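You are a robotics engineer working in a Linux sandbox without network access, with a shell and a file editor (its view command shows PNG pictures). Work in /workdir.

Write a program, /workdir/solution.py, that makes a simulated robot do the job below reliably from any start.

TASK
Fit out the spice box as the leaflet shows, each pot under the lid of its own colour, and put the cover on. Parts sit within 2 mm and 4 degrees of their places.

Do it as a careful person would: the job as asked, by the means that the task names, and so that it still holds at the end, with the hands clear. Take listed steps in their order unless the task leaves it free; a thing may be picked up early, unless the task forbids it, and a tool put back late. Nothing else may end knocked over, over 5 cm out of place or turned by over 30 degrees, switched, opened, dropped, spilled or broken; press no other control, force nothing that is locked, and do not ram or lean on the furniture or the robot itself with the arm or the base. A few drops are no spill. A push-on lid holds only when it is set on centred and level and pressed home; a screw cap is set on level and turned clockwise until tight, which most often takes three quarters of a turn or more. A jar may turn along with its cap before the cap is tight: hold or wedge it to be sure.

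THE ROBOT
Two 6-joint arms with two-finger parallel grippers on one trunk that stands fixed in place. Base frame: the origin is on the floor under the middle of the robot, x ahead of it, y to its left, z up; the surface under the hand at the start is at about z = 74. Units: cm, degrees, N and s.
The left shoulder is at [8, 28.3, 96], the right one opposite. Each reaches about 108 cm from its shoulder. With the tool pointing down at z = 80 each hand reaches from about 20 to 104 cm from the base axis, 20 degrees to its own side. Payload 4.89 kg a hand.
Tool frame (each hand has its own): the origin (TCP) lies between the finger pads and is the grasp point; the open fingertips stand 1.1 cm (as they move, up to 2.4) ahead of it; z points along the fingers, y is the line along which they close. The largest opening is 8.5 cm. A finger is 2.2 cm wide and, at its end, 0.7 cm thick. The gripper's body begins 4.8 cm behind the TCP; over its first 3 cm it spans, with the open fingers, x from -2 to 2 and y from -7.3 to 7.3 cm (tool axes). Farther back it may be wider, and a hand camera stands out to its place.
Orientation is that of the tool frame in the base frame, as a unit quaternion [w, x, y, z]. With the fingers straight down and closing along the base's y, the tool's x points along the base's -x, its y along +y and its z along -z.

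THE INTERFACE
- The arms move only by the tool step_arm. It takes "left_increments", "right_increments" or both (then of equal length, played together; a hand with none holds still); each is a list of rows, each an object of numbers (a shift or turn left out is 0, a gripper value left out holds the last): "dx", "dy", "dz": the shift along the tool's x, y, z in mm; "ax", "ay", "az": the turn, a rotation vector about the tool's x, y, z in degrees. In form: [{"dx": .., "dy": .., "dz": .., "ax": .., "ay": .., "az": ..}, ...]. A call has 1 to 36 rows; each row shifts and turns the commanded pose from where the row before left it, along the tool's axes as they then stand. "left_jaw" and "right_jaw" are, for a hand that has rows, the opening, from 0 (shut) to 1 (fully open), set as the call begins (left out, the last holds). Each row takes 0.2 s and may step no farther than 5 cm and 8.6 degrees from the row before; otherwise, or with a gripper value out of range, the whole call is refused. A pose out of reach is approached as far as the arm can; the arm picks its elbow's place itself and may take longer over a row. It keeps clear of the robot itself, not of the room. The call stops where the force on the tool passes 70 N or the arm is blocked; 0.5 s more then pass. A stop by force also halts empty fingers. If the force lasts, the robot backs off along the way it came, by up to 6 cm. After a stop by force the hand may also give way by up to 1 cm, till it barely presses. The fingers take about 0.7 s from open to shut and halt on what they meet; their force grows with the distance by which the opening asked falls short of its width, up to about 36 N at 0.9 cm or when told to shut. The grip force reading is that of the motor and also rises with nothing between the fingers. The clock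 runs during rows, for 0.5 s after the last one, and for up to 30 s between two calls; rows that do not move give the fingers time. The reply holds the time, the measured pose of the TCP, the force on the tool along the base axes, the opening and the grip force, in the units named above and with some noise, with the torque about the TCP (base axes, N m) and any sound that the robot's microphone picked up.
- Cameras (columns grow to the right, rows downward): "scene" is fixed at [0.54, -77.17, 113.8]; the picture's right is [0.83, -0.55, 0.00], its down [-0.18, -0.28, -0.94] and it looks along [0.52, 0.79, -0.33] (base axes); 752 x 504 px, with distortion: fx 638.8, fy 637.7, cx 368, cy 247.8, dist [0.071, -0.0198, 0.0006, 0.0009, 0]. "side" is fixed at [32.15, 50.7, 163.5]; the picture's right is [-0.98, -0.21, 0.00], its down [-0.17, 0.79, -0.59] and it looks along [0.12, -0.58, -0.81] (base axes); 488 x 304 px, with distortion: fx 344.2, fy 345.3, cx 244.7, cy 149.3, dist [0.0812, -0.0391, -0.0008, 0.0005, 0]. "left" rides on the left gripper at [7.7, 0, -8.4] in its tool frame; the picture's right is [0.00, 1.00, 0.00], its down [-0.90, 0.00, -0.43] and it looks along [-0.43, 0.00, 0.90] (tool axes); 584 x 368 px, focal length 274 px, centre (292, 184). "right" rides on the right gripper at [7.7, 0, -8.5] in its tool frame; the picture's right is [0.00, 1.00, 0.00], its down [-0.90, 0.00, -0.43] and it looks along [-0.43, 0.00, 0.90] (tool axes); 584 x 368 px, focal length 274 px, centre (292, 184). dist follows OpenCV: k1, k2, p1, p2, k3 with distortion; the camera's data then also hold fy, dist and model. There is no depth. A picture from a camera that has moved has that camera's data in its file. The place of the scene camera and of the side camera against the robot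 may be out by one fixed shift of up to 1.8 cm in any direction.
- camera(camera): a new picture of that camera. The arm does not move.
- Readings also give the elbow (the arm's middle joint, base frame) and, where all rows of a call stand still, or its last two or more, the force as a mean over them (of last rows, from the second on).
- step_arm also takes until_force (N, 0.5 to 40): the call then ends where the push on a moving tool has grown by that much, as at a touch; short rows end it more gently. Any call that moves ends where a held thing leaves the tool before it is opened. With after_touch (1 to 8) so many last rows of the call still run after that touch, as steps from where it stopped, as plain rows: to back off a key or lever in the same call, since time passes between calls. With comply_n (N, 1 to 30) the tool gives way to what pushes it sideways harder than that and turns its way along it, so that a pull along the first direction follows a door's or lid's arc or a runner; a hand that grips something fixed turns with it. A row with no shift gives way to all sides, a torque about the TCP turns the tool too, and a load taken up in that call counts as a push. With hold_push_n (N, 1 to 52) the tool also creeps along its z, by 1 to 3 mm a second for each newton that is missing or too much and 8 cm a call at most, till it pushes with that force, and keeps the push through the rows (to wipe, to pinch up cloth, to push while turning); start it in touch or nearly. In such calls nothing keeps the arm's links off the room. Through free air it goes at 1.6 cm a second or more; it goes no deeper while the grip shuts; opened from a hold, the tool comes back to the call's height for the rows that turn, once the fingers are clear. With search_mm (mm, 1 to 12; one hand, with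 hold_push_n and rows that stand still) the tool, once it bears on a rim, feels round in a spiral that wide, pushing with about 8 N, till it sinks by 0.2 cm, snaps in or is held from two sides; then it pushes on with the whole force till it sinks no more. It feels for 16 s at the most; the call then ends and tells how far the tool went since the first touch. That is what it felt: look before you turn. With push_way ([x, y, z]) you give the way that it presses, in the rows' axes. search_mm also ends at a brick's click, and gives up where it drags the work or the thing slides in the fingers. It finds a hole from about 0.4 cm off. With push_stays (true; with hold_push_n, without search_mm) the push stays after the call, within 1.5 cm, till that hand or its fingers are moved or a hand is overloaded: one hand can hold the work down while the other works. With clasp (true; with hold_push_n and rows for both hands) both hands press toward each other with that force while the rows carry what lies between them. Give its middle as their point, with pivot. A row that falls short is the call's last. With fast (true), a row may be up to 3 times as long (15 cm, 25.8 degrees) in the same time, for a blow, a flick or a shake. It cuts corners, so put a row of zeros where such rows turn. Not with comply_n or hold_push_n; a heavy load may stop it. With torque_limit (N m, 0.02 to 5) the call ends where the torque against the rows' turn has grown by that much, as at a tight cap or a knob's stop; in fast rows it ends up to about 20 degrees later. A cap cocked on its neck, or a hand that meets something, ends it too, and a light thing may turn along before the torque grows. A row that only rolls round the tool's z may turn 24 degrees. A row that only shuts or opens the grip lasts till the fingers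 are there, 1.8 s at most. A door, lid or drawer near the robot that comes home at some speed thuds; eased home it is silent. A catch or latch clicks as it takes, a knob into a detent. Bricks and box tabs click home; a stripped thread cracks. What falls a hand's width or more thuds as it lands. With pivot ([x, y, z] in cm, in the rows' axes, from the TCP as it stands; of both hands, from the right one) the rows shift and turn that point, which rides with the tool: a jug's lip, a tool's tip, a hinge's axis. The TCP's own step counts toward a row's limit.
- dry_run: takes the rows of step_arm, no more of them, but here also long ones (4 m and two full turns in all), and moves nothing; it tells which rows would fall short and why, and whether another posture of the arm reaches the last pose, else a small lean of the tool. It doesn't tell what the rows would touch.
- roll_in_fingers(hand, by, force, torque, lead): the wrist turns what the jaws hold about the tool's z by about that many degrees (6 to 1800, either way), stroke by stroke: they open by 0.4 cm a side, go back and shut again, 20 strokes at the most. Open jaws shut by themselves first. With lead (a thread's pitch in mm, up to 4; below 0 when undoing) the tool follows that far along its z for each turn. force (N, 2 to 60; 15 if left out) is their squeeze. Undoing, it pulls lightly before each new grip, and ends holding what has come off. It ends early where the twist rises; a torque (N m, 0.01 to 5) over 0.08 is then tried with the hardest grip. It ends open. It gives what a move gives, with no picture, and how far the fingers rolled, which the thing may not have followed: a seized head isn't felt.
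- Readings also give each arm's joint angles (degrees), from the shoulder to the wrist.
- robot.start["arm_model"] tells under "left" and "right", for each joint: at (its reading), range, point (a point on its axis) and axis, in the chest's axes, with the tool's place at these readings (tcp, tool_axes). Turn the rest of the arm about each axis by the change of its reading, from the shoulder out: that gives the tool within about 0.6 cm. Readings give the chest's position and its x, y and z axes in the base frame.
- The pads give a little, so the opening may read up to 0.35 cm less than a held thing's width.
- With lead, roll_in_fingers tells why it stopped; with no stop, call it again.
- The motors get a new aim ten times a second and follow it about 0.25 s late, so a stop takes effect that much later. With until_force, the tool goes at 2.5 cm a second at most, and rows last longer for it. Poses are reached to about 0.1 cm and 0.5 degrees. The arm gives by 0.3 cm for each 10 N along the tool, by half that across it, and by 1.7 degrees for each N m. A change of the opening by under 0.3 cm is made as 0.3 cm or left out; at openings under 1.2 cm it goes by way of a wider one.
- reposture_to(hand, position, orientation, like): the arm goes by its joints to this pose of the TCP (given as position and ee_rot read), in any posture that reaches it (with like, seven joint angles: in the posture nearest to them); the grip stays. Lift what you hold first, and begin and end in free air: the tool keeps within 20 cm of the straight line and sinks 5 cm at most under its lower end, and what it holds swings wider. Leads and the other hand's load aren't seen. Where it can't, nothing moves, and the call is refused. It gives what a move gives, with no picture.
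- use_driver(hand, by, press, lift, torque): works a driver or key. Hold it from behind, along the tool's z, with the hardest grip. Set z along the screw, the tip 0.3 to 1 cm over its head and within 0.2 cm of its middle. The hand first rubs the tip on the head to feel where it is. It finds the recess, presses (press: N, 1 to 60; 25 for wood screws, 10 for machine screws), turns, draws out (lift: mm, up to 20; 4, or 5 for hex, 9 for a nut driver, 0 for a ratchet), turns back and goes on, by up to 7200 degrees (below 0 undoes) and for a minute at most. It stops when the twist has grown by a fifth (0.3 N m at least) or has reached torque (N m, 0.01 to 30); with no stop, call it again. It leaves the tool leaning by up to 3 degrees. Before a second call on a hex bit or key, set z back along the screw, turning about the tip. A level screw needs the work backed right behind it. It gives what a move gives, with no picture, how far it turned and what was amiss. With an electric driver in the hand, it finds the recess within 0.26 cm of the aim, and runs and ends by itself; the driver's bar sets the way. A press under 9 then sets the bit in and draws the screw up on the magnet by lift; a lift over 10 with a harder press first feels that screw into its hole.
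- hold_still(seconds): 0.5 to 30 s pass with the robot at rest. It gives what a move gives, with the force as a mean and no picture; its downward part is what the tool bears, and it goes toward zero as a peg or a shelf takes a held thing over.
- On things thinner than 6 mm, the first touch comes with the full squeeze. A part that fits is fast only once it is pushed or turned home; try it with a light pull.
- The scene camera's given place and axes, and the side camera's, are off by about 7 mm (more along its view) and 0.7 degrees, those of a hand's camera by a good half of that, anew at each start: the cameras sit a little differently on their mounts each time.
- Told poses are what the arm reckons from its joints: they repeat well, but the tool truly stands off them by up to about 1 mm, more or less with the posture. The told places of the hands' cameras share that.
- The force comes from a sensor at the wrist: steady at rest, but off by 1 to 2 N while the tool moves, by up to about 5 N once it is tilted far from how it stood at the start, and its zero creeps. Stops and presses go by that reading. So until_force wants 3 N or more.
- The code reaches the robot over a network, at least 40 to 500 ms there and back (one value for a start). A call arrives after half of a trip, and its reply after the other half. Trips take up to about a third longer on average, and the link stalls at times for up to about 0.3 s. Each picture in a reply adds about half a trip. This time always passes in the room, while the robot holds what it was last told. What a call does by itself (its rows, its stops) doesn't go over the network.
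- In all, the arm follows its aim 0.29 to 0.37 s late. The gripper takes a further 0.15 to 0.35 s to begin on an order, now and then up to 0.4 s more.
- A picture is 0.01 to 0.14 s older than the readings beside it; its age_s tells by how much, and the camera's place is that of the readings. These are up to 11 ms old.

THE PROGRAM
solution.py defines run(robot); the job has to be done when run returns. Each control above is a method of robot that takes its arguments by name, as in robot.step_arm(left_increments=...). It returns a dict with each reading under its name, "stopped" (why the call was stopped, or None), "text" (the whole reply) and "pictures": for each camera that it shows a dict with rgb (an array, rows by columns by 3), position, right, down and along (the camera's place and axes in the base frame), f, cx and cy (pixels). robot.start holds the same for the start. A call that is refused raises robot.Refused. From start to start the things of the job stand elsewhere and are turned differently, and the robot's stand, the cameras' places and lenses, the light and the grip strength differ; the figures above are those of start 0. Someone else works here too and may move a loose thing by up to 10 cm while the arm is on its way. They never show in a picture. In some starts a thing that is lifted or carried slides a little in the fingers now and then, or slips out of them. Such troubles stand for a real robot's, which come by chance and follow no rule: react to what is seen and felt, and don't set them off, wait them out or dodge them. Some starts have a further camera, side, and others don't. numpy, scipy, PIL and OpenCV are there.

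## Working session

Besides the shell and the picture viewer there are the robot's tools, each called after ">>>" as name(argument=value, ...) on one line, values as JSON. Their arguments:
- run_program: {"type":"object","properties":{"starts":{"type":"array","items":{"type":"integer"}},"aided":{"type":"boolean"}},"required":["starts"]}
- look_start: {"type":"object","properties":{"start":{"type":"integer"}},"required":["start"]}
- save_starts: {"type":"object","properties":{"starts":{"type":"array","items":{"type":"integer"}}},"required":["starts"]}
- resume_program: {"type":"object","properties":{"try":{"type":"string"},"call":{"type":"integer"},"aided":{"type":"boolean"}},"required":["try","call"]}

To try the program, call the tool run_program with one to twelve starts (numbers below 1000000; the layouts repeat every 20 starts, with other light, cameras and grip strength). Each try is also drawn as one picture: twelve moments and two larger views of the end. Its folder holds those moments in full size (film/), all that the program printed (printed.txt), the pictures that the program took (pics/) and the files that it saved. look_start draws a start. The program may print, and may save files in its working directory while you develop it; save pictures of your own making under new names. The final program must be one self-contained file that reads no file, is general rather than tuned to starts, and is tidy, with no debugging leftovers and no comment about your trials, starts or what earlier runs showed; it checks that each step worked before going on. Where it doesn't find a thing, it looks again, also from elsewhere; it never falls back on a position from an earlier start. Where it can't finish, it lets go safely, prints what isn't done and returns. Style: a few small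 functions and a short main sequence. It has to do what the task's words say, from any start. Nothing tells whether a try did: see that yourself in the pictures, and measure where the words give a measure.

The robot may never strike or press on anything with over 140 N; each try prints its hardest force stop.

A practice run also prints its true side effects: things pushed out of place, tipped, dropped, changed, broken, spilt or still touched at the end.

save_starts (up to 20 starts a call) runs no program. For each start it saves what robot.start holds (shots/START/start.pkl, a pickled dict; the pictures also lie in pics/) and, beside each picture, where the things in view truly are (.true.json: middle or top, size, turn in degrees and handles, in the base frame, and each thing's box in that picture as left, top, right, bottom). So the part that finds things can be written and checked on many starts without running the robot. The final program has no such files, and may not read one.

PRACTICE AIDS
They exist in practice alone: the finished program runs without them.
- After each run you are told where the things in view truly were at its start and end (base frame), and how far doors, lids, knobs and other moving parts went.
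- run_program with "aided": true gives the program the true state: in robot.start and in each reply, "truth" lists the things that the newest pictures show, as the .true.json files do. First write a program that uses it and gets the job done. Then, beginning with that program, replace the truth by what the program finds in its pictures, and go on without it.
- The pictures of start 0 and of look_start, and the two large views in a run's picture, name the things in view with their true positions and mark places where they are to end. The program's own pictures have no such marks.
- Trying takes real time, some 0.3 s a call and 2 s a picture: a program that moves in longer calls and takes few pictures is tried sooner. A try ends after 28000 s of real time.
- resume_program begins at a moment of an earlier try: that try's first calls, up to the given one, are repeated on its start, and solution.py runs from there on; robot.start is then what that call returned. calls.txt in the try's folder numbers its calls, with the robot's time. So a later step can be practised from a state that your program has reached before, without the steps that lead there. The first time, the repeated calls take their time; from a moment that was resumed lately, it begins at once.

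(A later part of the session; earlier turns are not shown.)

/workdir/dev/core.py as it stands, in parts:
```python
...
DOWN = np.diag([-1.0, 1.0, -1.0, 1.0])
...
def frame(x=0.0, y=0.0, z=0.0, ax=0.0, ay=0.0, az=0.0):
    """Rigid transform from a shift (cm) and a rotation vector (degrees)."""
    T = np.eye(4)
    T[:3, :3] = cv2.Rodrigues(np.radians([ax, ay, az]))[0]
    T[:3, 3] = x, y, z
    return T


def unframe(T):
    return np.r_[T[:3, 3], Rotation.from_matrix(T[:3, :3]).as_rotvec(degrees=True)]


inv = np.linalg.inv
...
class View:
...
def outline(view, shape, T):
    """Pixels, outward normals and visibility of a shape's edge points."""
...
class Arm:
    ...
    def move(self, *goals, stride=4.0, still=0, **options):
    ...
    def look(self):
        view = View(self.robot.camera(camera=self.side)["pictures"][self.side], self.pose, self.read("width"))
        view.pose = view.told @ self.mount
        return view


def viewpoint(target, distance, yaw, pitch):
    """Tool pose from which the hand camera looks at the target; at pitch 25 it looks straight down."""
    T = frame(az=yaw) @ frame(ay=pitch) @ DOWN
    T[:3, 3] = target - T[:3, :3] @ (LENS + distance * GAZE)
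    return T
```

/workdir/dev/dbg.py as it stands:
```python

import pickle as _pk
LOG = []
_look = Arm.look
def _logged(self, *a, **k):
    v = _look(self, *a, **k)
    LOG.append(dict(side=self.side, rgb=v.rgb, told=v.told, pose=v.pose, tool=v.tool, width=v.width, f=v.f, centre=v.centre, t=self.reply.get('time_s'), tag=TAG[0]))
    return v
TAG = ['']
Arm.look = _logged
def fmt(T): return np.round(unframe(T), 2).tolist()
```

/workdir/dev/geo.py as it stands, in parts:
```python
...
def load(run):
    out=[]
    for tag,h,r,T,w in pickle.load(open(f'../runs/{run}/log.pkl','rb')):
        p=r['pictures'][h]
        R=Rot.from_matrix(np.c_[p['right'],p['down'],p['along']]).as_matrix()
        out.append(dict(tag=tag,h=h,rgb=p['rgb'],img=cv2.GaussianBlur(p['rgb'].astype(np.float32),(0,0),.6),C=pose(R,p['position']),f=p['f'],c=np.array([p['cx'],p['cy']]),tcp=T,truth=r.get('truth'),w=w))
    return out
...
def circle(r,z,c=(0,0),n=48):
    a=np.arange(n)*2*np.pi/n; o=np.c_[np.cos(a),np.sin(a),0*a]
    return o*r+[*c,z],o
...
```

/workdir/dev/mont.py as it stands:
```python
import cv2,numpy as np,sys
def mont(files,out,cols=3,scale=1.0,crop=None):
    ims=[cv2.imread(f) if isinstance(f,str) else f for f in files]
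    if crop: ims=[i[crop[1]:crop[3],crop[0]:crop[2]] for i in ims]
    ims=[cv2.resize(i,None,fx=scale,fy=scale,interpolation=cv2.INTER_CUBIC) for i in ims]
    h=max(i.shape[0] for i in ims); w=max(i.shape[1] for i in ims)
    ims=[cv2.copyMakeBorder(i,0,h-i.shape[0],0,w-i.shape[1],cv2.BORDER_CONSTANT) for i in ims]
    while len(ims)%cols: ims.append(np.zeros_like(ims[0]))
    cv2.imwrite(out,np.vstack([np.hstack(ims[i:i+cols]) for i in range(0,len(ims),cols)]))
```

View /workdir/pics/a.png

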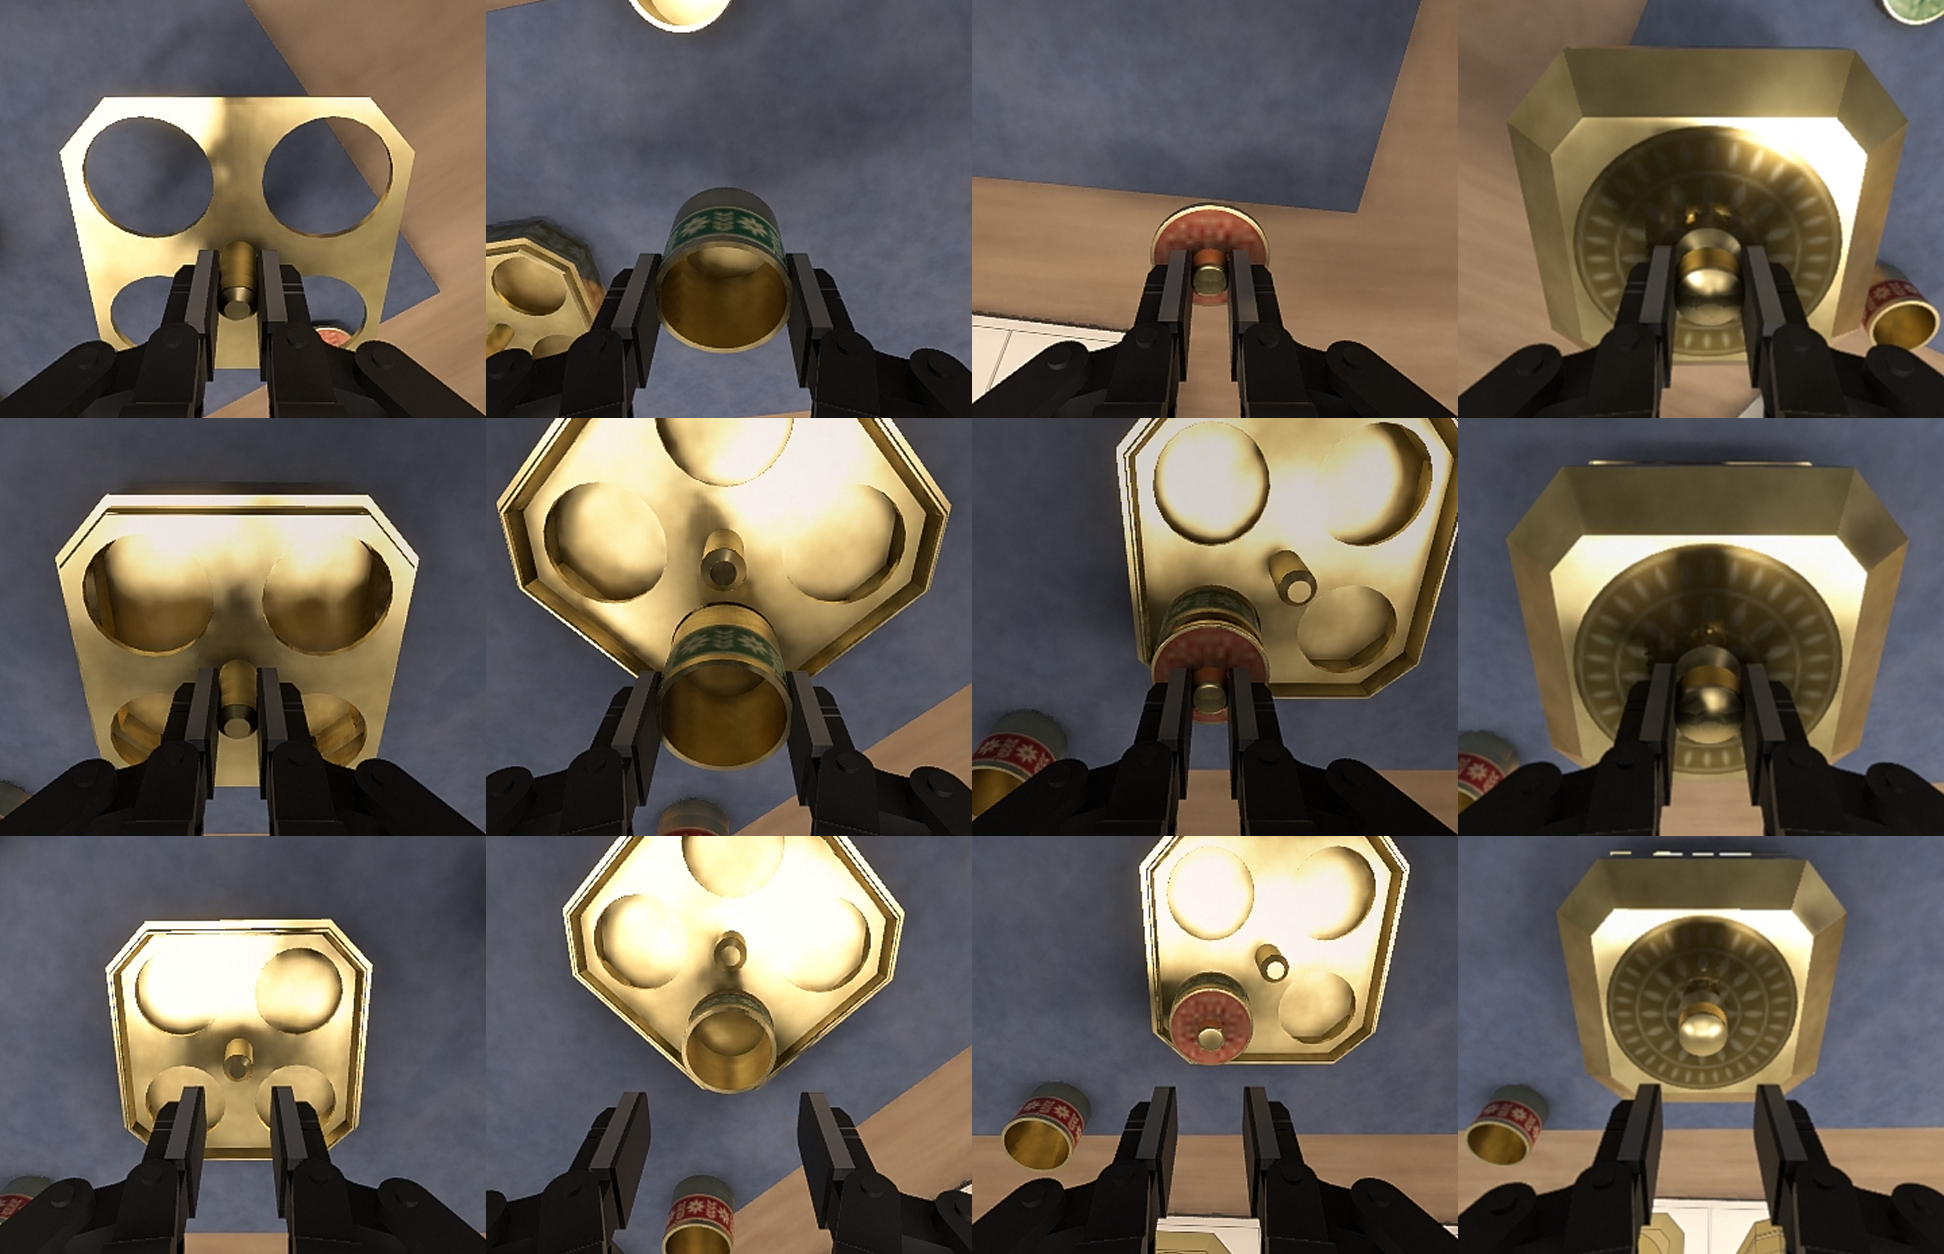

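```bash
cd /workdir; grep -E "^(well|green|red|spice|  try)" runs/005_start1/printed.txt | sed -E 's/stopped in row ([0-9]+).*/STOP/' | cut -c1-200 | head -16; grep -A4 "^spice box cover" runs/005_start1/printed.txt | cut -c1-200
```

```text
well plate [68.63, 31.18, 74.92, -0.09, -0.03, -37.63] 1.0
  try (0, 0) [-0.16, 0.13, 1.43, 0.29, -0.04, -0.03] -> [-0.15, 0.1, 1.33, 0.29, -0.04, 0.08] [-0.6 -0.2 -1.2] STOP
  try (0.1, 0) [0.13, -0.01, 1.4, -0.23, 0.02, -0.08] -> [0.08, -0.06, 1.17, -0.23, 0.02, -0.08] [-0.4  0.1  0.8] STOP
  try (0, -0.1) [-0.05, -0.09, 1.47, -0.01, 0.27, 0.13] -> [-0.04, -0.04, 1.23, -0.02, 0.39, 0.02] [ 0.2 -0.1  0.6] STOP
  try (-0.16, 0) [-0.15, -0.03, 1.46, 0.11, -0.1, -0.1] -> [-0.17, -0.04, 0.13, 0.11, -0.21, -0.1] [ 0.3 -0.8  0.7] STOP
  try (0, 0.16) [0.04, 0.15, 1.45, 0.13, 0.06, 0.17] -> [-0.0, 0.15, 1.37, 0.13, 0.17, 0.17] [ 0.  -0.7  0.1] STOP
  try (0.25, 0) [0.27, 0.03, 1.46, 0.02, -0.33, -0.36] -> [0.21, -0.04, 0.89, -0.09, -0.21, -0.36] [ 0.  -0.7  0.6] STOP
  try (0, 0) [0.01, 0.07, 1.45, -0.1, 0.19, 0.18] -> [0.06, -0.0, 0.07, 0.25, 0.19, 0.27] [0.2 0.2 2.4] STOP
green spice pot [60.92, 15.99, 74.89, -0.05, 0.0, -10.0] 0.9
  try (0, 0) [-0.01, 0.12, 1.74, -0.0, -0.25, 0.06] -> [0.0, 0.08, 0.02, -0.0, -0.25, 0.06] [-1.4  0.4  1.8] STOP
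  try (0.1, 0) [0.09, -0.05, 1.68, -0.31, -0.18, 0.06] -> [0.11, 0.0, 0.03, -0.25, -0.33, 0.06] [-0.6  0.9  4. ] None
  try (0, -0.1) [0.03, -0.17, 1.74, -0.27, -0.1, 0.03] -> [0.02, -0.12, 1.55, -0.27, -0.1, 0.03] [0.5 0.2 0.7] STOP
  try (-0.16, 0) [-0.23, -0.06, 1.72, -0.0, 0.21, -0.43] -> [-0.23, -0.04, 1.62, -0.0, 0.22, -0.33] [0.  0.2 2.1] STOP
  try (0, 0.16) [0.01, 0.16, 1.67, 0.06, -0.12, 0.15] -> [0.02, 0.14, 1.62, 0.06, -0.12, 0.15] [ 0.3 -0.7  0.9] STOP
  try (0.25, 0) [0.22, 0.05, 1.69, 0.09, -0.12, 0.14] -> [0.2, 0.05, 1.67, 0.09, -0.12, 0.14] [0. 0. 0.] STOP
  try (0, 0) [0.04, -0.01, 1.75, -0.5, 0.27, 0.01] -> [0.06, -0.06, 0.21, -0.5, 0.27, 0.01] [0.5 0.  1.7] STOP
spice box cover [77.21, -30.34, 74.98, 0.24, 0.11, 27.85] 0.94
 pre [0.0, 0.01, -0.03, -0.4, -0.19, -0.01]
 grip 2.2 37.9 [-0.5, 0.4, 0.7] H [-0.09, -0.09, -7.35, 0.01, -0.01, -0.27]
 held [-0.08, -0.09, -7.39, -0.18, -0.04, -0.3] 0.93 [-0.4, 0.2, -3.5]
  hover [-0.03, -0.05, -7.37, -0.28, 0.04, -0.17] 0.9 base [-0.09, -0.02, -0.0, -0.0, -0.0, -0.06] 0.2
```

```bash
cd /workdir/dev && cat > exp3.py <<'E'

def run(robot):
    try: main(robot)
    finally: _pk.dump(LOG, open('log.pkl', 'wb'))
def main(robot):
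    th = {t['name']: t for t in robot.start['truth']}
    L, R = Arm(robot, 'left'), Arm(robot, 'right')
    def mv(a, *g, **k):
        if not a.move(*g, still=1, **k): print('SHORT', a.side, TAG[0], fmt(inv(g[-1]) @ a.pose), a.reply['stopped'])
    park = {'left': frame(45, 52, 105) @ DOWN, 'right': frame(45, -52, 105) @ DOWN}
    mv(L, park['left']); TAG[0] = 'over'
    mv(R, frame(55, -8, 113, ay=10) @ DOWN); R.look()
    r = robot.camera(camera='right'); th.update({t['name']: t for t in r['truth']})
    c = np.array(th['spice box base']['centre']); m = c + [-2, 0, 0]
    for a, s in ((R, -1), (L, 1)):
        TAG[0] = 'cal'
        for d, y, p in ((28, 0, 20), (22, 80 * s, -5), (20, 0, -15), (22, -80 * s, -5), (19, 0, 22)):
            mv(a, viewpoint(c, d, y, p)); a.look()
        TAG[0] = 'survey'
        for x, y in ((-10, 12), (10, 12), (0, 22), (10, 32), (-10, 32)):
            mv(a, frame(m[0] + x, m[1] + s * y, 96.5) @ DOWN); a.look()
        mv(a, park[a.side])
E
cat core.py dbg.py exp3.py > ../solution.py
```

```text
(no output)
```

>>> run_program(starts=[20,21,22,23,24,25,26,27,28,29], aided=true)

```text
start 20: the program ran to its end; ended at 62 s after 46 calls; force stops 0; side effects: none; picture: runs/006_start20/film.png
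truly, at the start (base frame, cm): well plate middle [47.9, 28.1, 76.5], turned 160.0 degrees; red spice pot middle [32.2, -12.1, 77.0], turned 114.0 degrees; red pot lid middle [58.3, 12.3, 76.0], turned 66.0 degrees; green spice pot middle [49.8, 15.8, 77.0], turned 125.0 degrees; green pot lid middle [35.3, -37.8, 75.7], turned -21.0 degrees; blue spice pot middle [35.4, 24.2, 77.0], turned -95.0 degrees; blue pot lid middle [34.1, 4.9, 76.0], turned 162.0 degrees; white spice pot middle [43.7, -33.2, 77.0], turned 135.0 degrees; white pot lid middle [37.6, 14.3, 76.0], turned -46.0 degrees; spice box cover middle [57.2, -26.3, 78.4], turned -63.0 degrees; spice box base middle [48.5, 0.0, 76.4], turned -90.0 degrees; brass paperweight middle [47.0, 62.5, 74.8], turned 100.0 degrees; blue felt board middle [46.5, 0.0, 74.4], turned -90.0 degrees; green trinket case middle [57.0, 66.0, 74.8], turned -96.0 degrees; spice box leaflet middle [82.9, -6.0, 87.3], turned -96.0 degrees; red pill case middle [38.0, 62.5, 74.9], turned 90.0 degrees
truly, at the end (base frame, cm): well plate middle [47.9, 28.1, 76.5], turned 160.0 degrees; red spice pot middle [32.2, -12.1, 77.0], turned 114.0 degrees; red pot lid middle [58.3, 12.3, 76.0], turned 66.0 degrees; green spice pot middle [49.8, 15.8, 77.0], turned 125.0 degrees; green pot lid middle [35.3, -37.8, 75.7], turned -21.0 degrees; blue spice pot middle [35.4, 24.2, 77.0], turned -95.0 degrees; blue pot lid middle [34.1, 4.9, 76.0], turned 162.0 degrees; white spice pot middle [43.7, -33.2, 77.0], turned 135.0 degrees; white pot lid middle [37.6, 14.3, 76.0], turned -46.0 degrees; spice box cover middle [57.2, -26.3, 78.4], turned -63.0 degrees; brass paperweight middle [47.0, 62.5, 74.8], turned 100.0 degrees; red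 pill case middle [38.0, 62.5, 74.9], turned 90.0 degrees; green trinket case middle [57.0, 66.0, 74.8], turned -96.0 degrees; brown mailer right inner wall middle [43.0, 70.3, 74.1], turned to 0.0 degrees (shut 90.0, open 0.0); brown mailer right outer wall middle [43.0, 76.7, 74.1], turned to -0.0 degrees (shut 90.0, open 0.0); brown mailer right back ear middle [51.4, 77.5, 74.1], turned to 0.0 degrees (shut 90.0, open 0.0)
truly, parts that move: brown mailer right inner wall turns from 90 (shut) to 0 (open) degrees: 0 at the start, 0 to 0 on the way, 0 at the end; brown mailer right outer wall turns from 90 (shut) to 0 (open) degrees: -0 at the start, -0 to -0 on the way, -0 at the end; brown mailer right back ear turns from 90 (shut) to 0 (open) degrees: 0 at the start, 0 to 0 on the way, 0 at the end

start 21: the program ran to its end; ended at 63 s after 46 calls; force stops 0; side effects: none; picture: runs/006_start21/film.png
truly, at the start (base frame, cm): well plate middle [68.6, 31.3, 76.5], turned 142.0 degrees; red spice pot middle [79.8, -14.2, 77.0], turned 127.0 degrees; red pot lid middle [81.5, 28.5, 76.0], turned -174.0 degrees; green spice pot middle [60.9, 16.1, 77.0], turned 80.0 degrees; green pot lid middle [63.3, -25.2, 76.0], turned -90.0 degrees; blue spice pot middle [50.9, 16.1, 77.0], turned -61.0 degrees; blue pot lid middle [57.1, -37.6, 75.8], turned 11.0 degrees; white spice pot middle [56.2, -14.0, 77.0], turned 64.0 degrees; white pot lid middle [55.1, 33.1, 76.0], turned -133.0 degrees; spice box cover middle [77.1, -30.3, 78.4], turned 28.0 degrees; spice box base middle [68.5, 0.0, 76.4], turned -90.0 degrees; blue felt board middle [66.5, 0.0, 74.4], turned -90.0 degrees
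truly, at the end (base frame, cm): well plate middle [68.6, 31.3, 76.5], turned 142.0 degrees; red spice pot middle [79.8, -14.2, 77.0], turned 127.0 degrees; red pot lid middle [81.5, 28.5, 76.0], turned -174.0 degrees; green spice pot middle [60.9, 16.1, 77.0], turned 80.0 degrees; green pot lid middle [63.3, -25.2, 76.0], turned -90.0 degrees; blue spice pot middle [50.9, 16.1, 77.0], turned -61.0 degrees; blue pot lid middle [57.1, -37.6, 75.8], turned 11.0 degrees; white spice pot middle [56.2, -14.0, 77.0], turned 64.0 degrees; white pot lid middle [55.1, 33.1, 76.0], turned -133.0 degrees; spice box cover middle [77.1, -30.3, 78.4], turned 28.0 degrees; red pill case middle [58.0, 62.5, 74.9], turned 90.0 degrees; brass paperweight middle [67.0, 62.5, 74.8], turned 100.0 degrees; brown mailer right inner wall middle [63.0, 70.3, 74.1], turned to 0.0 degrees (shut 90.0, open 0.0)
truly, parts that move: brown mailer right inner wall turns from 90 (shut) to 0 (open) degrees: 0 at the start, 0 to 0 on the way, 0 at the end; brown mailer right front ear turns from 90 (shut) to 0 (open) degrees: -0 at the start, -0 to -0 on the way, -0 at the end; brown mailer right wall top turns from 90 (shut) to 0 (open) degrees: 0 at the start, 0 to 0 on the way, 0 at the end; brown mailer right outer wall turns from 90 (shut) to 0 (open) degrees: -0 at the start, -0 to -0 on the way, -0 at the end

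start 22: the program ran to its end; ended at 74 s after 46 calls; force stops 0; side effects: none; picture: runs/006_start22/film.png
truly, at the start (base frame, cm): well plate middle [63.4, 35.7, 76.5], turned -40.0 degrees; red spice pot middle [38.6, -4.4, 77.0], turned -109.0 degrees; red pot lid middle [58.9, 22.2, 76.0], turned 148.0 degrees; green spice pot middle [68.4, 1.6, 76.8], turned 2.0 degrees; green pot lid middle [50.8, -21.2, 76.0], turned -57.0 degrees; blue spice pot middle [42.3, 14.7, 77.0], turned 46.0 degrees; blue pot lid middle [43.1, -33.1, 75.7], turned 2.0 degrees; white spice pot middle [59.6, -11.3, 77.0], turned -86.0 degrees; white pot lid middle [50.2, 34.5, 76.0], turned 70.0 degrees; spice box cover middle [65.3, -28.5, 78.2], turned -90.0 degrees; spice box base middle [53.5, 5.0, 76.4], turned -90.0 degrees; blue felt board middle [51.5, 5.0, 74.4], turned -90.0 degrees; brass paperweight middle [52.0, 67.5, 74.8], turned 100.0 degrees; green trinket case middle [62.0, 71.0, 74.8], turned -96.0 degrees; spice box leaflet middle [85.8, 7.5, 87.3], turned -86.0 degrees; red pill case middle [43.0, 67.5, 74.9], turned 90.0 degrees
truly, at the end (base frame, cm): well plate middle [63.4, 35.7, 76.5], turned -40.0 degrees; red spice pot middle [38.6, -4.4, 77.0], turned -109.0 degrees; red pot lid middle [58.9, 22.2, 76.0], turned 148.0 degrees; green spice pot middle [68.4, 1.6, 76.8], turned 2.0 degrees; green pot lid middle [50.8, -21.2, 76.0], turned -57.0 degrees; blue spice pot middle [42.3, 14.7, 77.0], turned 46.0 degrees; blue pot lid middle [43.1, -33.1, 75.7], turned 2.0 degrees; white spice pot middle [59.6, -11.3, 77.0], turned -86.0 degrees; white pot lid middle [50.2, 34.5, 76.0], turned 70.0 degrees; spice box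 cover middle [65.3, -28.5, 78.2], turned -90.0 degrees; red pill case middle [43.0, 67.5, 74.9], turned 90.0 degrees; brass paperweight middle [52.0, 67.5, 74.8], turned 100.0 degrees; brown mailer right inner wall middle [48.0, 75.3, 74.1], turned to 0.0 degrees (shut 90.0, open 0.0); green trinket case middle [62.0, 71.0, 74.8], turned -96.0 degrees; brown mailer right wall top middle [48.0, 78.5, 74.1], turned to 0.0 degrees (shut 90.0, open 0.0); brown mailer right outer wall middle [48.0, 81.7, 74.1], turned to -0.0 degrees (shut 90.0, open 0.0)
truly, parts that move: brown mailer right inner wall turns from 90 (shut) to 0 (open) degrees: 0 at the start, 0 to 0 on the way, 0 at the end; brown mailer right wall top turns from 90 (shut) to 0 (open) degrees: 0 at the start, 0 to 0 on the way, 0 at the end; brown mailer right outer wall turns from 90 (shut) to 0 (open) degrees: -0 at the start, -0 to -0 on the way, -0 at the end

start 23: the program ran to its end; ended at 66 s after 46 calls; force stops 0; side effects: none; picture: runs/006_start23/film.png
truly, at the start (base frame, cm): well plate middle [55.1, 32.5, 76.5], turned -138.0 degrees; red spice pot middle [62.3, -1.9, 77.0], turned -163.0 degrees; red pot lid middle [55.2, 16.5, 76.0], turned -160.0 degrees; green spice pot middle [32.2, -4.1, 77.0], turned 5.0 degrees; green pot lid middle [39.1, -38.8, 76.0], turned -2.0 degrees; blue spice pot middle [33.7, 32.9, 76.8], turned 162.0 degrees; blue pot lid middle [33.8, -27.8, 76.0], turned 137.0 degrees; white spice pot middle [32.5, -11.5, 77.0], turned 107.0 degrees; white pot lid middle [40.8, 24.2, 76.0], turned 175.0 degrees; spice box cover middle [55.5, -27.0, 78.4], turned 36.0 degrees; spice box base middle [48.5, -5.0, 76.4], turned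 -90.0 degrees; blue felt board middle [46.5, -5.0, 74.4], turned -90.0 degrees; spice box leaflet middle [79.7, -5.5, 87.3], turned -81.0 degrees
truly, at the end (base frame, cm): well plate middle [55.1, 32.5, 76.5], turned -138.0 degrees; red spice pot middle [62.3, -1.9, 77.0], turned -163.0 degrees; red pot lid middle [55.2, 16.5, 76.0], turned -160.0 degrees; green spice pot middle [32.2, -4.1, 77.0], turned 5.0 degrees; green pot lid middle [39.1, -38.8, 76.0], turned -2.0 degrees; blue spice pot middle [33.7, 32.9, 76.8], turned 162.0 degrees; blue pot lid middle [33.8, -27.8, 76.0], turned 137.0 degrees; white spice pot middle [32.5, -11.5, 77.0], turned 107.0 degrees; white pot lid middle [40.8, 24.2, 76.0], turned 175.0 degrees; spice box cover middle [55.5, -27.0, 78.4], turned 36.0 degrees; brass paperweight middle [47.0, 57.5, 74.8], turned 100.0 degrees; red pill case middle [38.0, 57.5, 74.9], turned 90.0 degrees; brown mailer right inner wall middle [43.0, 65.3, 74.1], turned to 0.0 degrees (shut 90.0, open 0.0); green trinket case middle [57.0, 61.0, 74.8], turned -96.0 degrees; brown mailer right wall top middle [43.0, 68.5, 74.1], turned to 0.0 degrees (shut 90.0, open 0.0); brown mailer right outer wall middle [43.0, 71.7, 74.1], turned to -0.0 degrees (shut 90.0, open 0.0)
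truly, parts that move: brown mailer right inner wall turns from 90 (shut) to 0 (open) degrees: 0 at the start, 0 to 0 on the way, 0 at the end; brown mailer right wall top turns from 90 (shut) to 0 (open) degrees: 0 at the start, 0 to 0 on the way, 0 at the end; brown mailer right outer wall turns from 90 (shut) to 0 (open) degrees: -0 at the start, -0 to -0 on the way, -0 at the end

start 24: the program ran to its end; ended at 84 s after 46 calls; force stops 0; side effects: none; picture: runs/006_start24/film.png
truly, at the start (base frame, cm): well plate middle [53.8, 36.4, 76.5], turned 88.0 degrees; red spice pot middle [61.4, -7.2, 77.0], turned 113.0 degrees; red pot lid middle [40.5, 7.7, 76.0], turned -135.0 degrees; green spice pot middle [61.6, 16.6, 77.0], turned -45.0 degrees; green pot lid middle [36.0, -25.7, 76.0], turned -164.0 degrees; blue spice pot middle [48.2, 17.4, 77.0], turned 68.0 degrees; blue pot lid middle [42.0, -1.1, 76.0], turned -93.0 degrees; white spice pot middle [54.0, -8.7, 77.0], turned -163.0 degrees; white pot lid middle [53.3, 24.9, 76.0], turned -58.0 degrees; spice box cover middle [66.2, -26.2, 78.3], turned -20.0 degrees; spice box base middle [53.5, 5.0, 76.4], turned -90.0 degrees; blue felt board middle [51.5, 5.0, 74.4], turned -90.0 degrees; brass paperweight middle [52.0, 67.5, 74.8], turned 100.0 degrees; red pill case middle [43.0, 67.5, 74.9], turned 90.0 degrees; green trinket case middle [62.0, 71.0, 74.8], turned -96.0 degrees; spice box leaflet middle [82.0, 16.9, 87.3], turned -81.0 degrees
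truly, at the end (base frame, cm): well plate middle [53.8, 36.4, 76.5], turned 88.0 degrees; red spice pot middle [61.4, -7.2, 77.0], turned 113.0 degrees; red pot lid middle [40.5, 7.7, 76.0], turned -135.0 degrees; green spice pot middle [61.6, 16.6, 77.0], turned -45.0 degrees; green pot lid middle [36.0, -25.7, 76.0], turned -164.0 degrees; blue spice pot middle [48.2, 17.4, 77.0], turned 68.0 degrees; blue pot lid middle [42.0, -1.1, 76.0], turned -93.0 degrees; white spice pot middle [54.0, -8.7, 77.0], turned -163.0 degrees; white pot lid middle [53.3, 24.9, 76.0], turned -58.0 degrees; spice box cover middle [66.2, -26.2, 78.3], turned -20.0 degrees; red pill case middle [43.0, 67.5, 74.9], turned 90.0 degrees; brass paperweight middle [52.0, 67.5, 74.8], turned 100.0 degrees; brown mailer right inner wall middle [48.0, 75.3, 74.1], turned to 0.0 degrees (shut 90.0, open 0.0); green trinket case middle [62.0, 71.0, 74.8], turned -96.0 degrees
truly, parts that move: brown mailer right inner wall turns from 90 (shut) to 0 (open) degrees: 0 at the start, 0 to 0 on the way, 0 at the end; brown mailer right wall top turns from 90 (shut) to 0 (open) degrees: 0 at the start, 0 to 0 on the way, 0 at the end; brown mailer right outer wall turns from 90 (shut) to 0 (open) degrees: -0 at the start, -0 to -0 on the way, -0 at the end

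start 25: the program ran to its end; ended at 81 s after 46 calls; force stops 0; side effects: none; picture: runs/006_start25/film.png
truly, at the start (base frame, cm): well plate middle [55.9, 17.0, 76.5], turned -105.0 degrees; red spice pot middle [42.4, 10.3, 77.0], turned -34.0 degrees; red pot lid middle [31.5, -3.6, 76.0], turned -30.0 degrees; green spice pot middle [43.8, 28.8, 76.6], turned -3.0 degrees; green pot lid middle [36.7, -20.3, 76.0], turned -62.0 degrees; blue spice pot middle [59.8, -2.5, 77.0], turned 27.0 degrees; blue pot lid middle [43.8, -34.7, 76.0], turned -119.0 degrees; white spice pot middle [50.7, 5.1, 77.0], turned -116.0 degrees; white pot lid middle [35.1, 25.1, 76.0], turned -142.0 degrees; spice box cover middle [58.8, -30.5, 78.4], turned -112.0 degrees; spice box leaflet middle [81.9, -7.1, 87.3], turned -86.0 degrees; spice box base middle [48.5, -10.0, 76.4], turned -90.0 degrees; blue felt board middle [46.5, -10.0, 74.4], turned -90.0 degrees
truly, at the end (base frame, cm): well plate middle [55.9, 17.0, 76.5], turned -105.0 degrees; red spice pot middle [42.4, 10.3, 77.0], turned -34.0 degrees; red pot lid middle [31.5, -3.6, 76.0], turned -30.0 degrees; green spice pot middle [43.8, 28.8, 76.6], turned -3.0 degrees; green pot lid middle [36.7, -20.3, 76.0], turned -62.0 degrees; blue spice pot middle [59.8, -2.5, 77.0], turned 27.0 degrees; blue pot lid middle [43.8, -34.7, 76.0], turned -119.0 degrees; white spice pot middle [50.7, 5.1, 77.0], turned -116.0 degrees; white pot lid middle [35.1, 25.1, 76.0], turned -142.0 degrees; spice box cover middle [58.8, -30.5, 78.4], turned -112.0 degrees; brass paperweight middle [47.0, 52.5, 74.8], turned 100.0 degrees; red pill case middle [38.0, 52.5, 74.9], turned 90.0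 degrees; brown mailer right inner wall middle [43.0, 60.4, 74.1], turned to 0.0 degrees (shut 90.0, open 0.0); green trinket case middle [57.0, 56.0, 74.8], turned -96.0 degrees; brown mailer right lid wing middle [60.0, 68.7, 74.1], turned to 0.0 degrees (shut 90.0, open 0.0)
truly, parts that move: brown mailer right inner wall turns from 90 (shut) to 0 (open) degrees: 0 at the start, 0 to 0 on the way, 0 at the end; brown mailer right lid wing turns from 90 (shut) to 0 (open) degrees: 0 at the start, 0 to 0 on the way, 0 at the end

start 26: the program ran to its end; ended at 67 s after 46 calls; force stops 0; side effects: none; picture: runs/006_start26/film.png
truly, at the start (base frame, cm): well plate middle [77.1, 24.9, 76.5], turned -170.0 degrees; red spice pot middle [64.7, -36.6, 77.0], turned 37.0 degrees; red pot lid middle [57.5, 0.7, 76.0], turned -124.0 degrees; green spice pot middle [65.2, 23.4, 77.0], turned -92.0 degrees; green pot lid middle [79.8, -16.1, 76.0], turned -111.0 degrees; blue spice pot middle [56.6, -10.1, 77.0], turned -156.0 degrees; blue pot lid middle [57.5, -33.7, 76.0], turned 163.0 degrees; white spice pot middle [81.9, 9.0, 77.0], turned -148.0 degrees; white pot lid middle [59.9, 34.3, 75.1], turned 150.0 degrees; spice box cover middle [83.4, -36.2, 78.4], turned 86.0 degrees; red pill case middle [63.0, 57.5, 74.9], turned 90.0 degrees; brass paperweight middle [72.0, 57.5, 74.8], turned 100.0 degrees; spice box base middle [73.5, -5.0, 76.4], turned -90.0 degrees; blue felt board middle [71.5, -5.0, 74.4], turned -90.0 degrees; green trinket case middle [82.0, 61.0, 74.8], turned -96.0 degrees; brown mailer right inner wall middle [68.0, 65.3, 74.1], turned to 0.0 degrees (shut 90.0, open 0.0)
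truly, at the end (base frame, cm): well plate middle [77.1, 24.9, 76.5], turned -170.0 degrees; red spice pot middle [64.7, -36.6, 77.0], turned 37.0 degrees; red pot lid middle [57.5, 0.7, 76.0], turned -124.0 degrees; green spice pot middle [65.2, 23.4, 77.0], turned -92.0 degrees; green pot lid middle [79.8, -16.1, 76.0], turned -111.0 degrees; blue spice pot middle [56.6, -10.1, 77.0], turned -156.0 degrees; blue pot lid middle [57.5, -33.7, 76.0], turned 163.0 degrees; white spice pot middle [81.9, 9.0, 77.0], turned -148.0 degrees; white pot lid middle [59.9, 34.3, 75.1], turned 150.0 degrees; spice box cover middle [83.4, -36.2, 78.4], turned 86.0 degrees; red pill case middle [63.0, 57.5, 74.9], turned 90.0 degrees; brown mailer right front ear middle [59.6, 72.5, 74.1], turned to -0.0 degrees (shut 90.0, open 0.0); brown mailer right inner wall middle [68.0, 65.3, 74.1], turned to 0.0 degrees (shut 90.0, open 0.0); brass paperweight middle [72.0, 57.5, 74.8], turned 100.0 degrees; brown mailer right wall top middle [68.0, 68.5, 74.1], turned to 0.0 degrees (shut 90.0, open 0.0); brown mailer right outer wall middle [68.0, 71.7, 74.1], turned to -0.0 degrees (shut 90.0, open 0.0)
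truly, parts that move: brown mailer right inner wall turns from 90 (shut) to 0 (open) degrees: 0 at the start, 0 to 0 on the way, 0 at the end; brown mailer right front ear turns from 90 (shut) to 0 (open) degrees: -0 at the start, -0 to -0 on the way, -0 at the end; brown mailer right wall top turns from 90 (shut) to 0 (open) degrees: 0 at the start, 0 to 0 on the way, 0 at the end; brown mailer right outer wall turns from 90 (shut) to 0 (open) degrees: -0 at the start, -0 to -0 on the way, -0 at the end
SHORT left cal [0.97, 1.67, 0.11, -0.11, -0.77, -0.02] None
SHORT left cal [0.58, 0.37, -0.27, -1.09, -3.28, 9.84] None

start 27: the program ran to its end; ended at 67 s after 46 calls; force stops 0; side effects: none; picture: runs/006_start27/film.png
truly, at the start (base frame, cm): well plate middle [76.8, 34.9, 76.5], turned -9.0 degrees; red spice pot middle [61.3, -27.9, 77.0], turned -51.0 degrees; red pot lid middle [92.0, 16.9, 76.0], turned -24.0 degrees; green spice pot middle [92.0, 26.8, 77.0], turned 120.0 degrees; green pot lid middle [62.8, -35.2, 76.0], turned -74.0 degrees; blue spice pot middle [61.1, -5.0, 77.0], turned 56.0 degrees; blue pot lid middle [59.9, -19.9, 75.8], turned 62.0 degrees; white spice pot middle [79.9, -15.0, 77.0], turned 164.0 degrees; white pot lid middle [83.0, 11.7, 76.0], turned -9.0 degrees; spice box cover middle [83.0, -32.8, 78.4], turned 30.0 degrees; blue felt board middle [76.5, 0.0, 74.4], turned -90.0 degrees; spice box base middle [78.5, 0.0, 76.4], turned -90.0 degrees
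truly, at the end (base frame, cm): well plate middle [76.8, 34.9, 76.5], turned -9.0 degrees; red spice pot middle [61.3, -27.9, 77.0], turned -51.0 degrees; red pot lid middle [92.0, 16.9, 76.0], turned -24.0 degrees; green spice pot middle [92.0, 26.8, 77.0], turned 120.0 degrees; green pot lid middle [62.8, -35.2, 76.0], turned -74.0 degrees; blue spice pot middle [61.1, -5.0, 77.0], turned 56.0 degrees; blue pot lid middle [59.9, -19.9, 75.8], turned 62.0 degrees; white spice pot middle [79.9, -15.0, 77.0], turned 164.0 degrees; white pot lid middle [83.0, 11.7, 76.0], turned -9.0 degrees; spice box cover middle [83.0, -32.8, 78.4], turned 30.0 degrees; red pill case middle [68.0, 62.5, 74.9], turned 90.0 degrees; brown mailer right front ear middle [64.6, 77.5, 74.1], turned to -0.0 degrees (shut 90.0, open 0.0)
truly, parts that move: brown mailer right front ear turns from 90 (shut) to 0 (open) degrees: -0 at the start, -0 to -0 on the way, -0 at the end; brown mailer right inner wall turns from 90 (shut) to 0 (open) degrees: 0 at the start, 0 to 0 on the way, 0 at the end
SHORT right cal [4.58, -1.22, -1.36, -0.09, -1.94, -0.13] None
SHORT right cal [1.33, -0.83, -0.18, 3.25, -6.13, -21.57] None
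SHORT left cal [2.4, 3.28, 0.12, -0.13, -1.58, 0.09] None
SHORT left cal [1.28, 0.79, -0.29, -3.14, -6.35, 21.6] None

start 28: the program ran to its end; ended at 70 s after 46 calls; force stops 0; side effects: none; picture: runs/006_start28/film.png
truly, at the start (base frame, cm): well plate middle [49.3, 36.5, 76.5], turned -17.0 degrees; red spice pot middle [29.6, -18.8, 76.8], turned 66.0 degrees; red pot lid middle [31.5, 27.5, 76.0], turned 156.0 degrees; green spice pot middle [44.9, -18.3, 77.0], turned 86.0 degrees; green pot lid middle [31.5, -33.2, 76.0], turned 0.0 degrees; blue spice pot middle [31.1, 16.0, 77.0], turned -77.0 degrees; blue pot lid middle [43.4, -36.6, 76.0], turned 77.0 degrees; white spice pot middle [61.7, 4.7, 77.0], turned -165.0 degrees; white pot lid middle [35.1, 3.4, 76.0], turned -151.0 degrees; spice box cover middle [58.9, -21.3, 78.4], turned 73.0 degrees; spice box base middle [48.5, 0.0, 76.4], turned -90.0 degrees; blue felt board middle [46.5, 0.0, 74.4], turned -90.0 degrees; green trinket case middle [57.0, 66.0, 74.8], turned -96.0 degrees; spice box leaflet middle [83.6, -1.2, 87.3], turned -91.0 degrees
truly, at the end (base frame, cm): well plate middle [49.3, 36.5, 76.5], turned -17.0 degrees; red spice pot middle [29.6, -18.8, 76.8], turned 66.0 degrees; red pot lid middle [31.5, 27.5, 76.0], turned 156.0 degrees; green spice pot middle [44.9, -18.3, 77.0], turned 86.0 degrees; green pot lid middle [31.5, -33.2, 76.0], turned 0.0 degrees; blue spice pot middle [31.1, 16.0, 77.0], turned -77.0 degrees; blue pot lid middle [43.4, -36.6, 76.0], turned 77.0 degrees; white spice pot middle [61.7, 4.7, 77.0], turned -165.0 degrees; white pot lid middle [35.1, 3.4, 76.0], turned -151.0 degrees; spice box cover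 middle [58.9, -21.3, 78.4], turned 73.0 degrees; brass paperweight middle [47.0, 62.5, 74.8], turned 100.0 degrees; red pill case middle [38.0, 62.5, 74.9], turned 90.0 degrees; green trinket case middle [57.0, 66.0, 74.8], turned -96.0 degrees; brown mailer right inner wall middle [43.0, 70.3, 74.1], turned to 0.0 degrees (shut 90.0, open 0.0); brown mailer right lid wing middle [60.0, 78.7, 74.1], turned to 0.0 degrees (shut 90.0, open 0.0)
truly, parts that move: brown mailer right inner wall turns from 90 (shut) to 0 (open) degrees: 0 at the start, 0 to 0 on the way, 0 at the end; brown mailer right lid wing turns from 90 (shut) to 0 (open) degrees: 0 at the start, 0 to 0 on the way, 0 at the end

start 29: the program ran to its end; ended at 76 s after 46 calls; force stops 0; side effects: none; picture: runs/006_start29/film.png
truly, at the start (base frame, cm): well plate middle [65.2, 28.5, 76.5], turned -167.0 degrees; red spice pot middle [65.6, -18.4, 77.0], turned 81.0 degrees; red pot lid middle [54.1, 26.6, 76.0], turned 107.0 degrees; green spice pot middle [53.7, 6.5, 77.0], turned 110.0 degrees; green pot lid middle [36.7, -41.2, 76.0], turned 134.0 degrees; blue spice pot middle [39.6, -13.4, 77.0], turned -102.0 degrees; blue pot lid middle [42.1, -0.8, 76.0], turned -39.0 degrees; white spice pot middle [63.4, 6.4, 77.0], turned 25.0 degrees; white pot lid middle [37.1, 9.0, 76.0], turned -163.0 degrees; spice box cover middle [55.0, -36.9, 78.4], turned 19.0 degrees; spice box leaflet middle [84.6, -16.0, 87.3], turned -105.0 degrees; spice box base middle [53.5, -5.0, 76.4], turned -90.0 degrees; blue felt board middle [51.5, -5.0, 74.4], turned -90.0 degrees; brass paperweight middle [52.0, 57.5, 74.8], turned 100.0 degrees
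truly, at the end (base frame, cm): well plate middle [65.2, 28.5, 76.5], turned -167.0 degrees; red spice pot middle [65.6, -18.4, 77.0], turned 81.0 degrees; red pot lid middle [54.1, 26.6, 76.0], turned 107.0 degrees; green spice pot middle [53.7, 6.5, 77.0], turned 110.0 degrees; green pot lid middle [36.7, -41.2, 76.0], turned 134.0 degrees; blue spice pot middle [39.6, -13.4, 77.0], turned -102.0 degrees; blue pot lid middle [42.1, -0.8, 76.0], turned -39.0 degrees; white spice pot middle [63.4, 6.4, 77.0], turned 25.0 degrees; white pot lid middle [37.1, 9.0, 76.0], turned -163.0 degrees; spice box cover middle [55.0, -36.9, 78.4], turned 19.0 degrees; red pill case middle [43.0, 57.5, 74.9], turned 90.0 degrees; brass paperweight middle [52.0, 57.5, 74.8], turned 100.0 degrees; brown mailer right inner wall middle [48.0, 65.3, 74.1], turned to 0.0 degrees (shut 90.0, open 0.0); green trinket case middle [62.0, 61.0, 74.8], turned -96.0 degrees; brown mailer right lid wing middle [65.0, 73.7, 74.1], turned to 0.0 degrees (shut 90.0, open 0.0)
truly, parts that move: brown mailer right inner wall turns from 90 (shut) to 0 (open) degrees: 0 at the start, 0 to 0 on the way, 0 at the end; brown mailer right wall top turns from 90 (shut) to 0 (open) degrees: 0 at the start, 0 to 0 on the way, 0 at the end; brown mailer right outer wall turns from 90 (shut) to 0 (open) degrees: -0 at the start, -0 to -0 on the way, -0 at the end; brown mailer right lid wing turns from 90 (shut) to 0 (open) degrees: 0 at the start, 0 to 0 on the way, 0 at the end
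```

```bash
cd /workdir/dev && cat > off.py <<'E'
import pickle,json,glob,numpy as np,cv2,time
from mont import mont
def views(S,run,tags=None):
    out=[]
    for l in pickle.load(open(glob.glob(f'/workdir/runs/{run}/log.pkl')[0],'rb')):
        if tags and not any(l['tag'].startswith(t) for t in tags): continue
        T=l['told']
        v=S.View(dict(rgb=l['rgb'],f=l['f'],cx=l['centre'][0]+.5,cy=l['centre'][1]+.5,right=T[:3,0],down=T[:3,1],along=T[:3,2],position=T[:3,3]),l['tool'],l['width'])
        v.pose=l['pose'];v.tag=l['tag'];v.side=l['side'];v.t=l['t'];v.extra=l;out.append(v)
    return out
def truth(s):
    th={}
    for f in glob.glob(f'/workdir/shots/{s%20}/pics/*.true.json'):
        for t in json.load(open(f))['things']: th[t['name']]=t
    return th
def fmt(S,T): return np.round(S.unframe(T),2).tolist()
def draw(S,v,items,scale=1):
    im=cv2.resize(v.rgb[...,::-1],None,fx=scale,fy=scale,interpolation=cv2.INTER_CUBIC)
    for shape,T in items:
        p,n,seen=S.outline(v,shape,T)
        for q in p[seen]: cv2.circle(im,tuple(((q+.5)*scale*8-4).astype(int).tolist()),6+scale,(0,0,255),-1,cv2.LINE_AA,3)
    return im
E
python3 -c "
import core as S
from off import *
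mont([views(S,f'006_start{s}',['over'])[0].rgb[...,::-1] for s in (20,23,25,26,27,29)]+[v.rgb[...,::-1] for v in views(S,'006_start28',['survey'])[:3]]+[v.rgb[...,::-1] for v in views(S,'006_start27',['survey'])[6:9]],'../pics/a.png',3,1)
"
```

```text
(no output)
```

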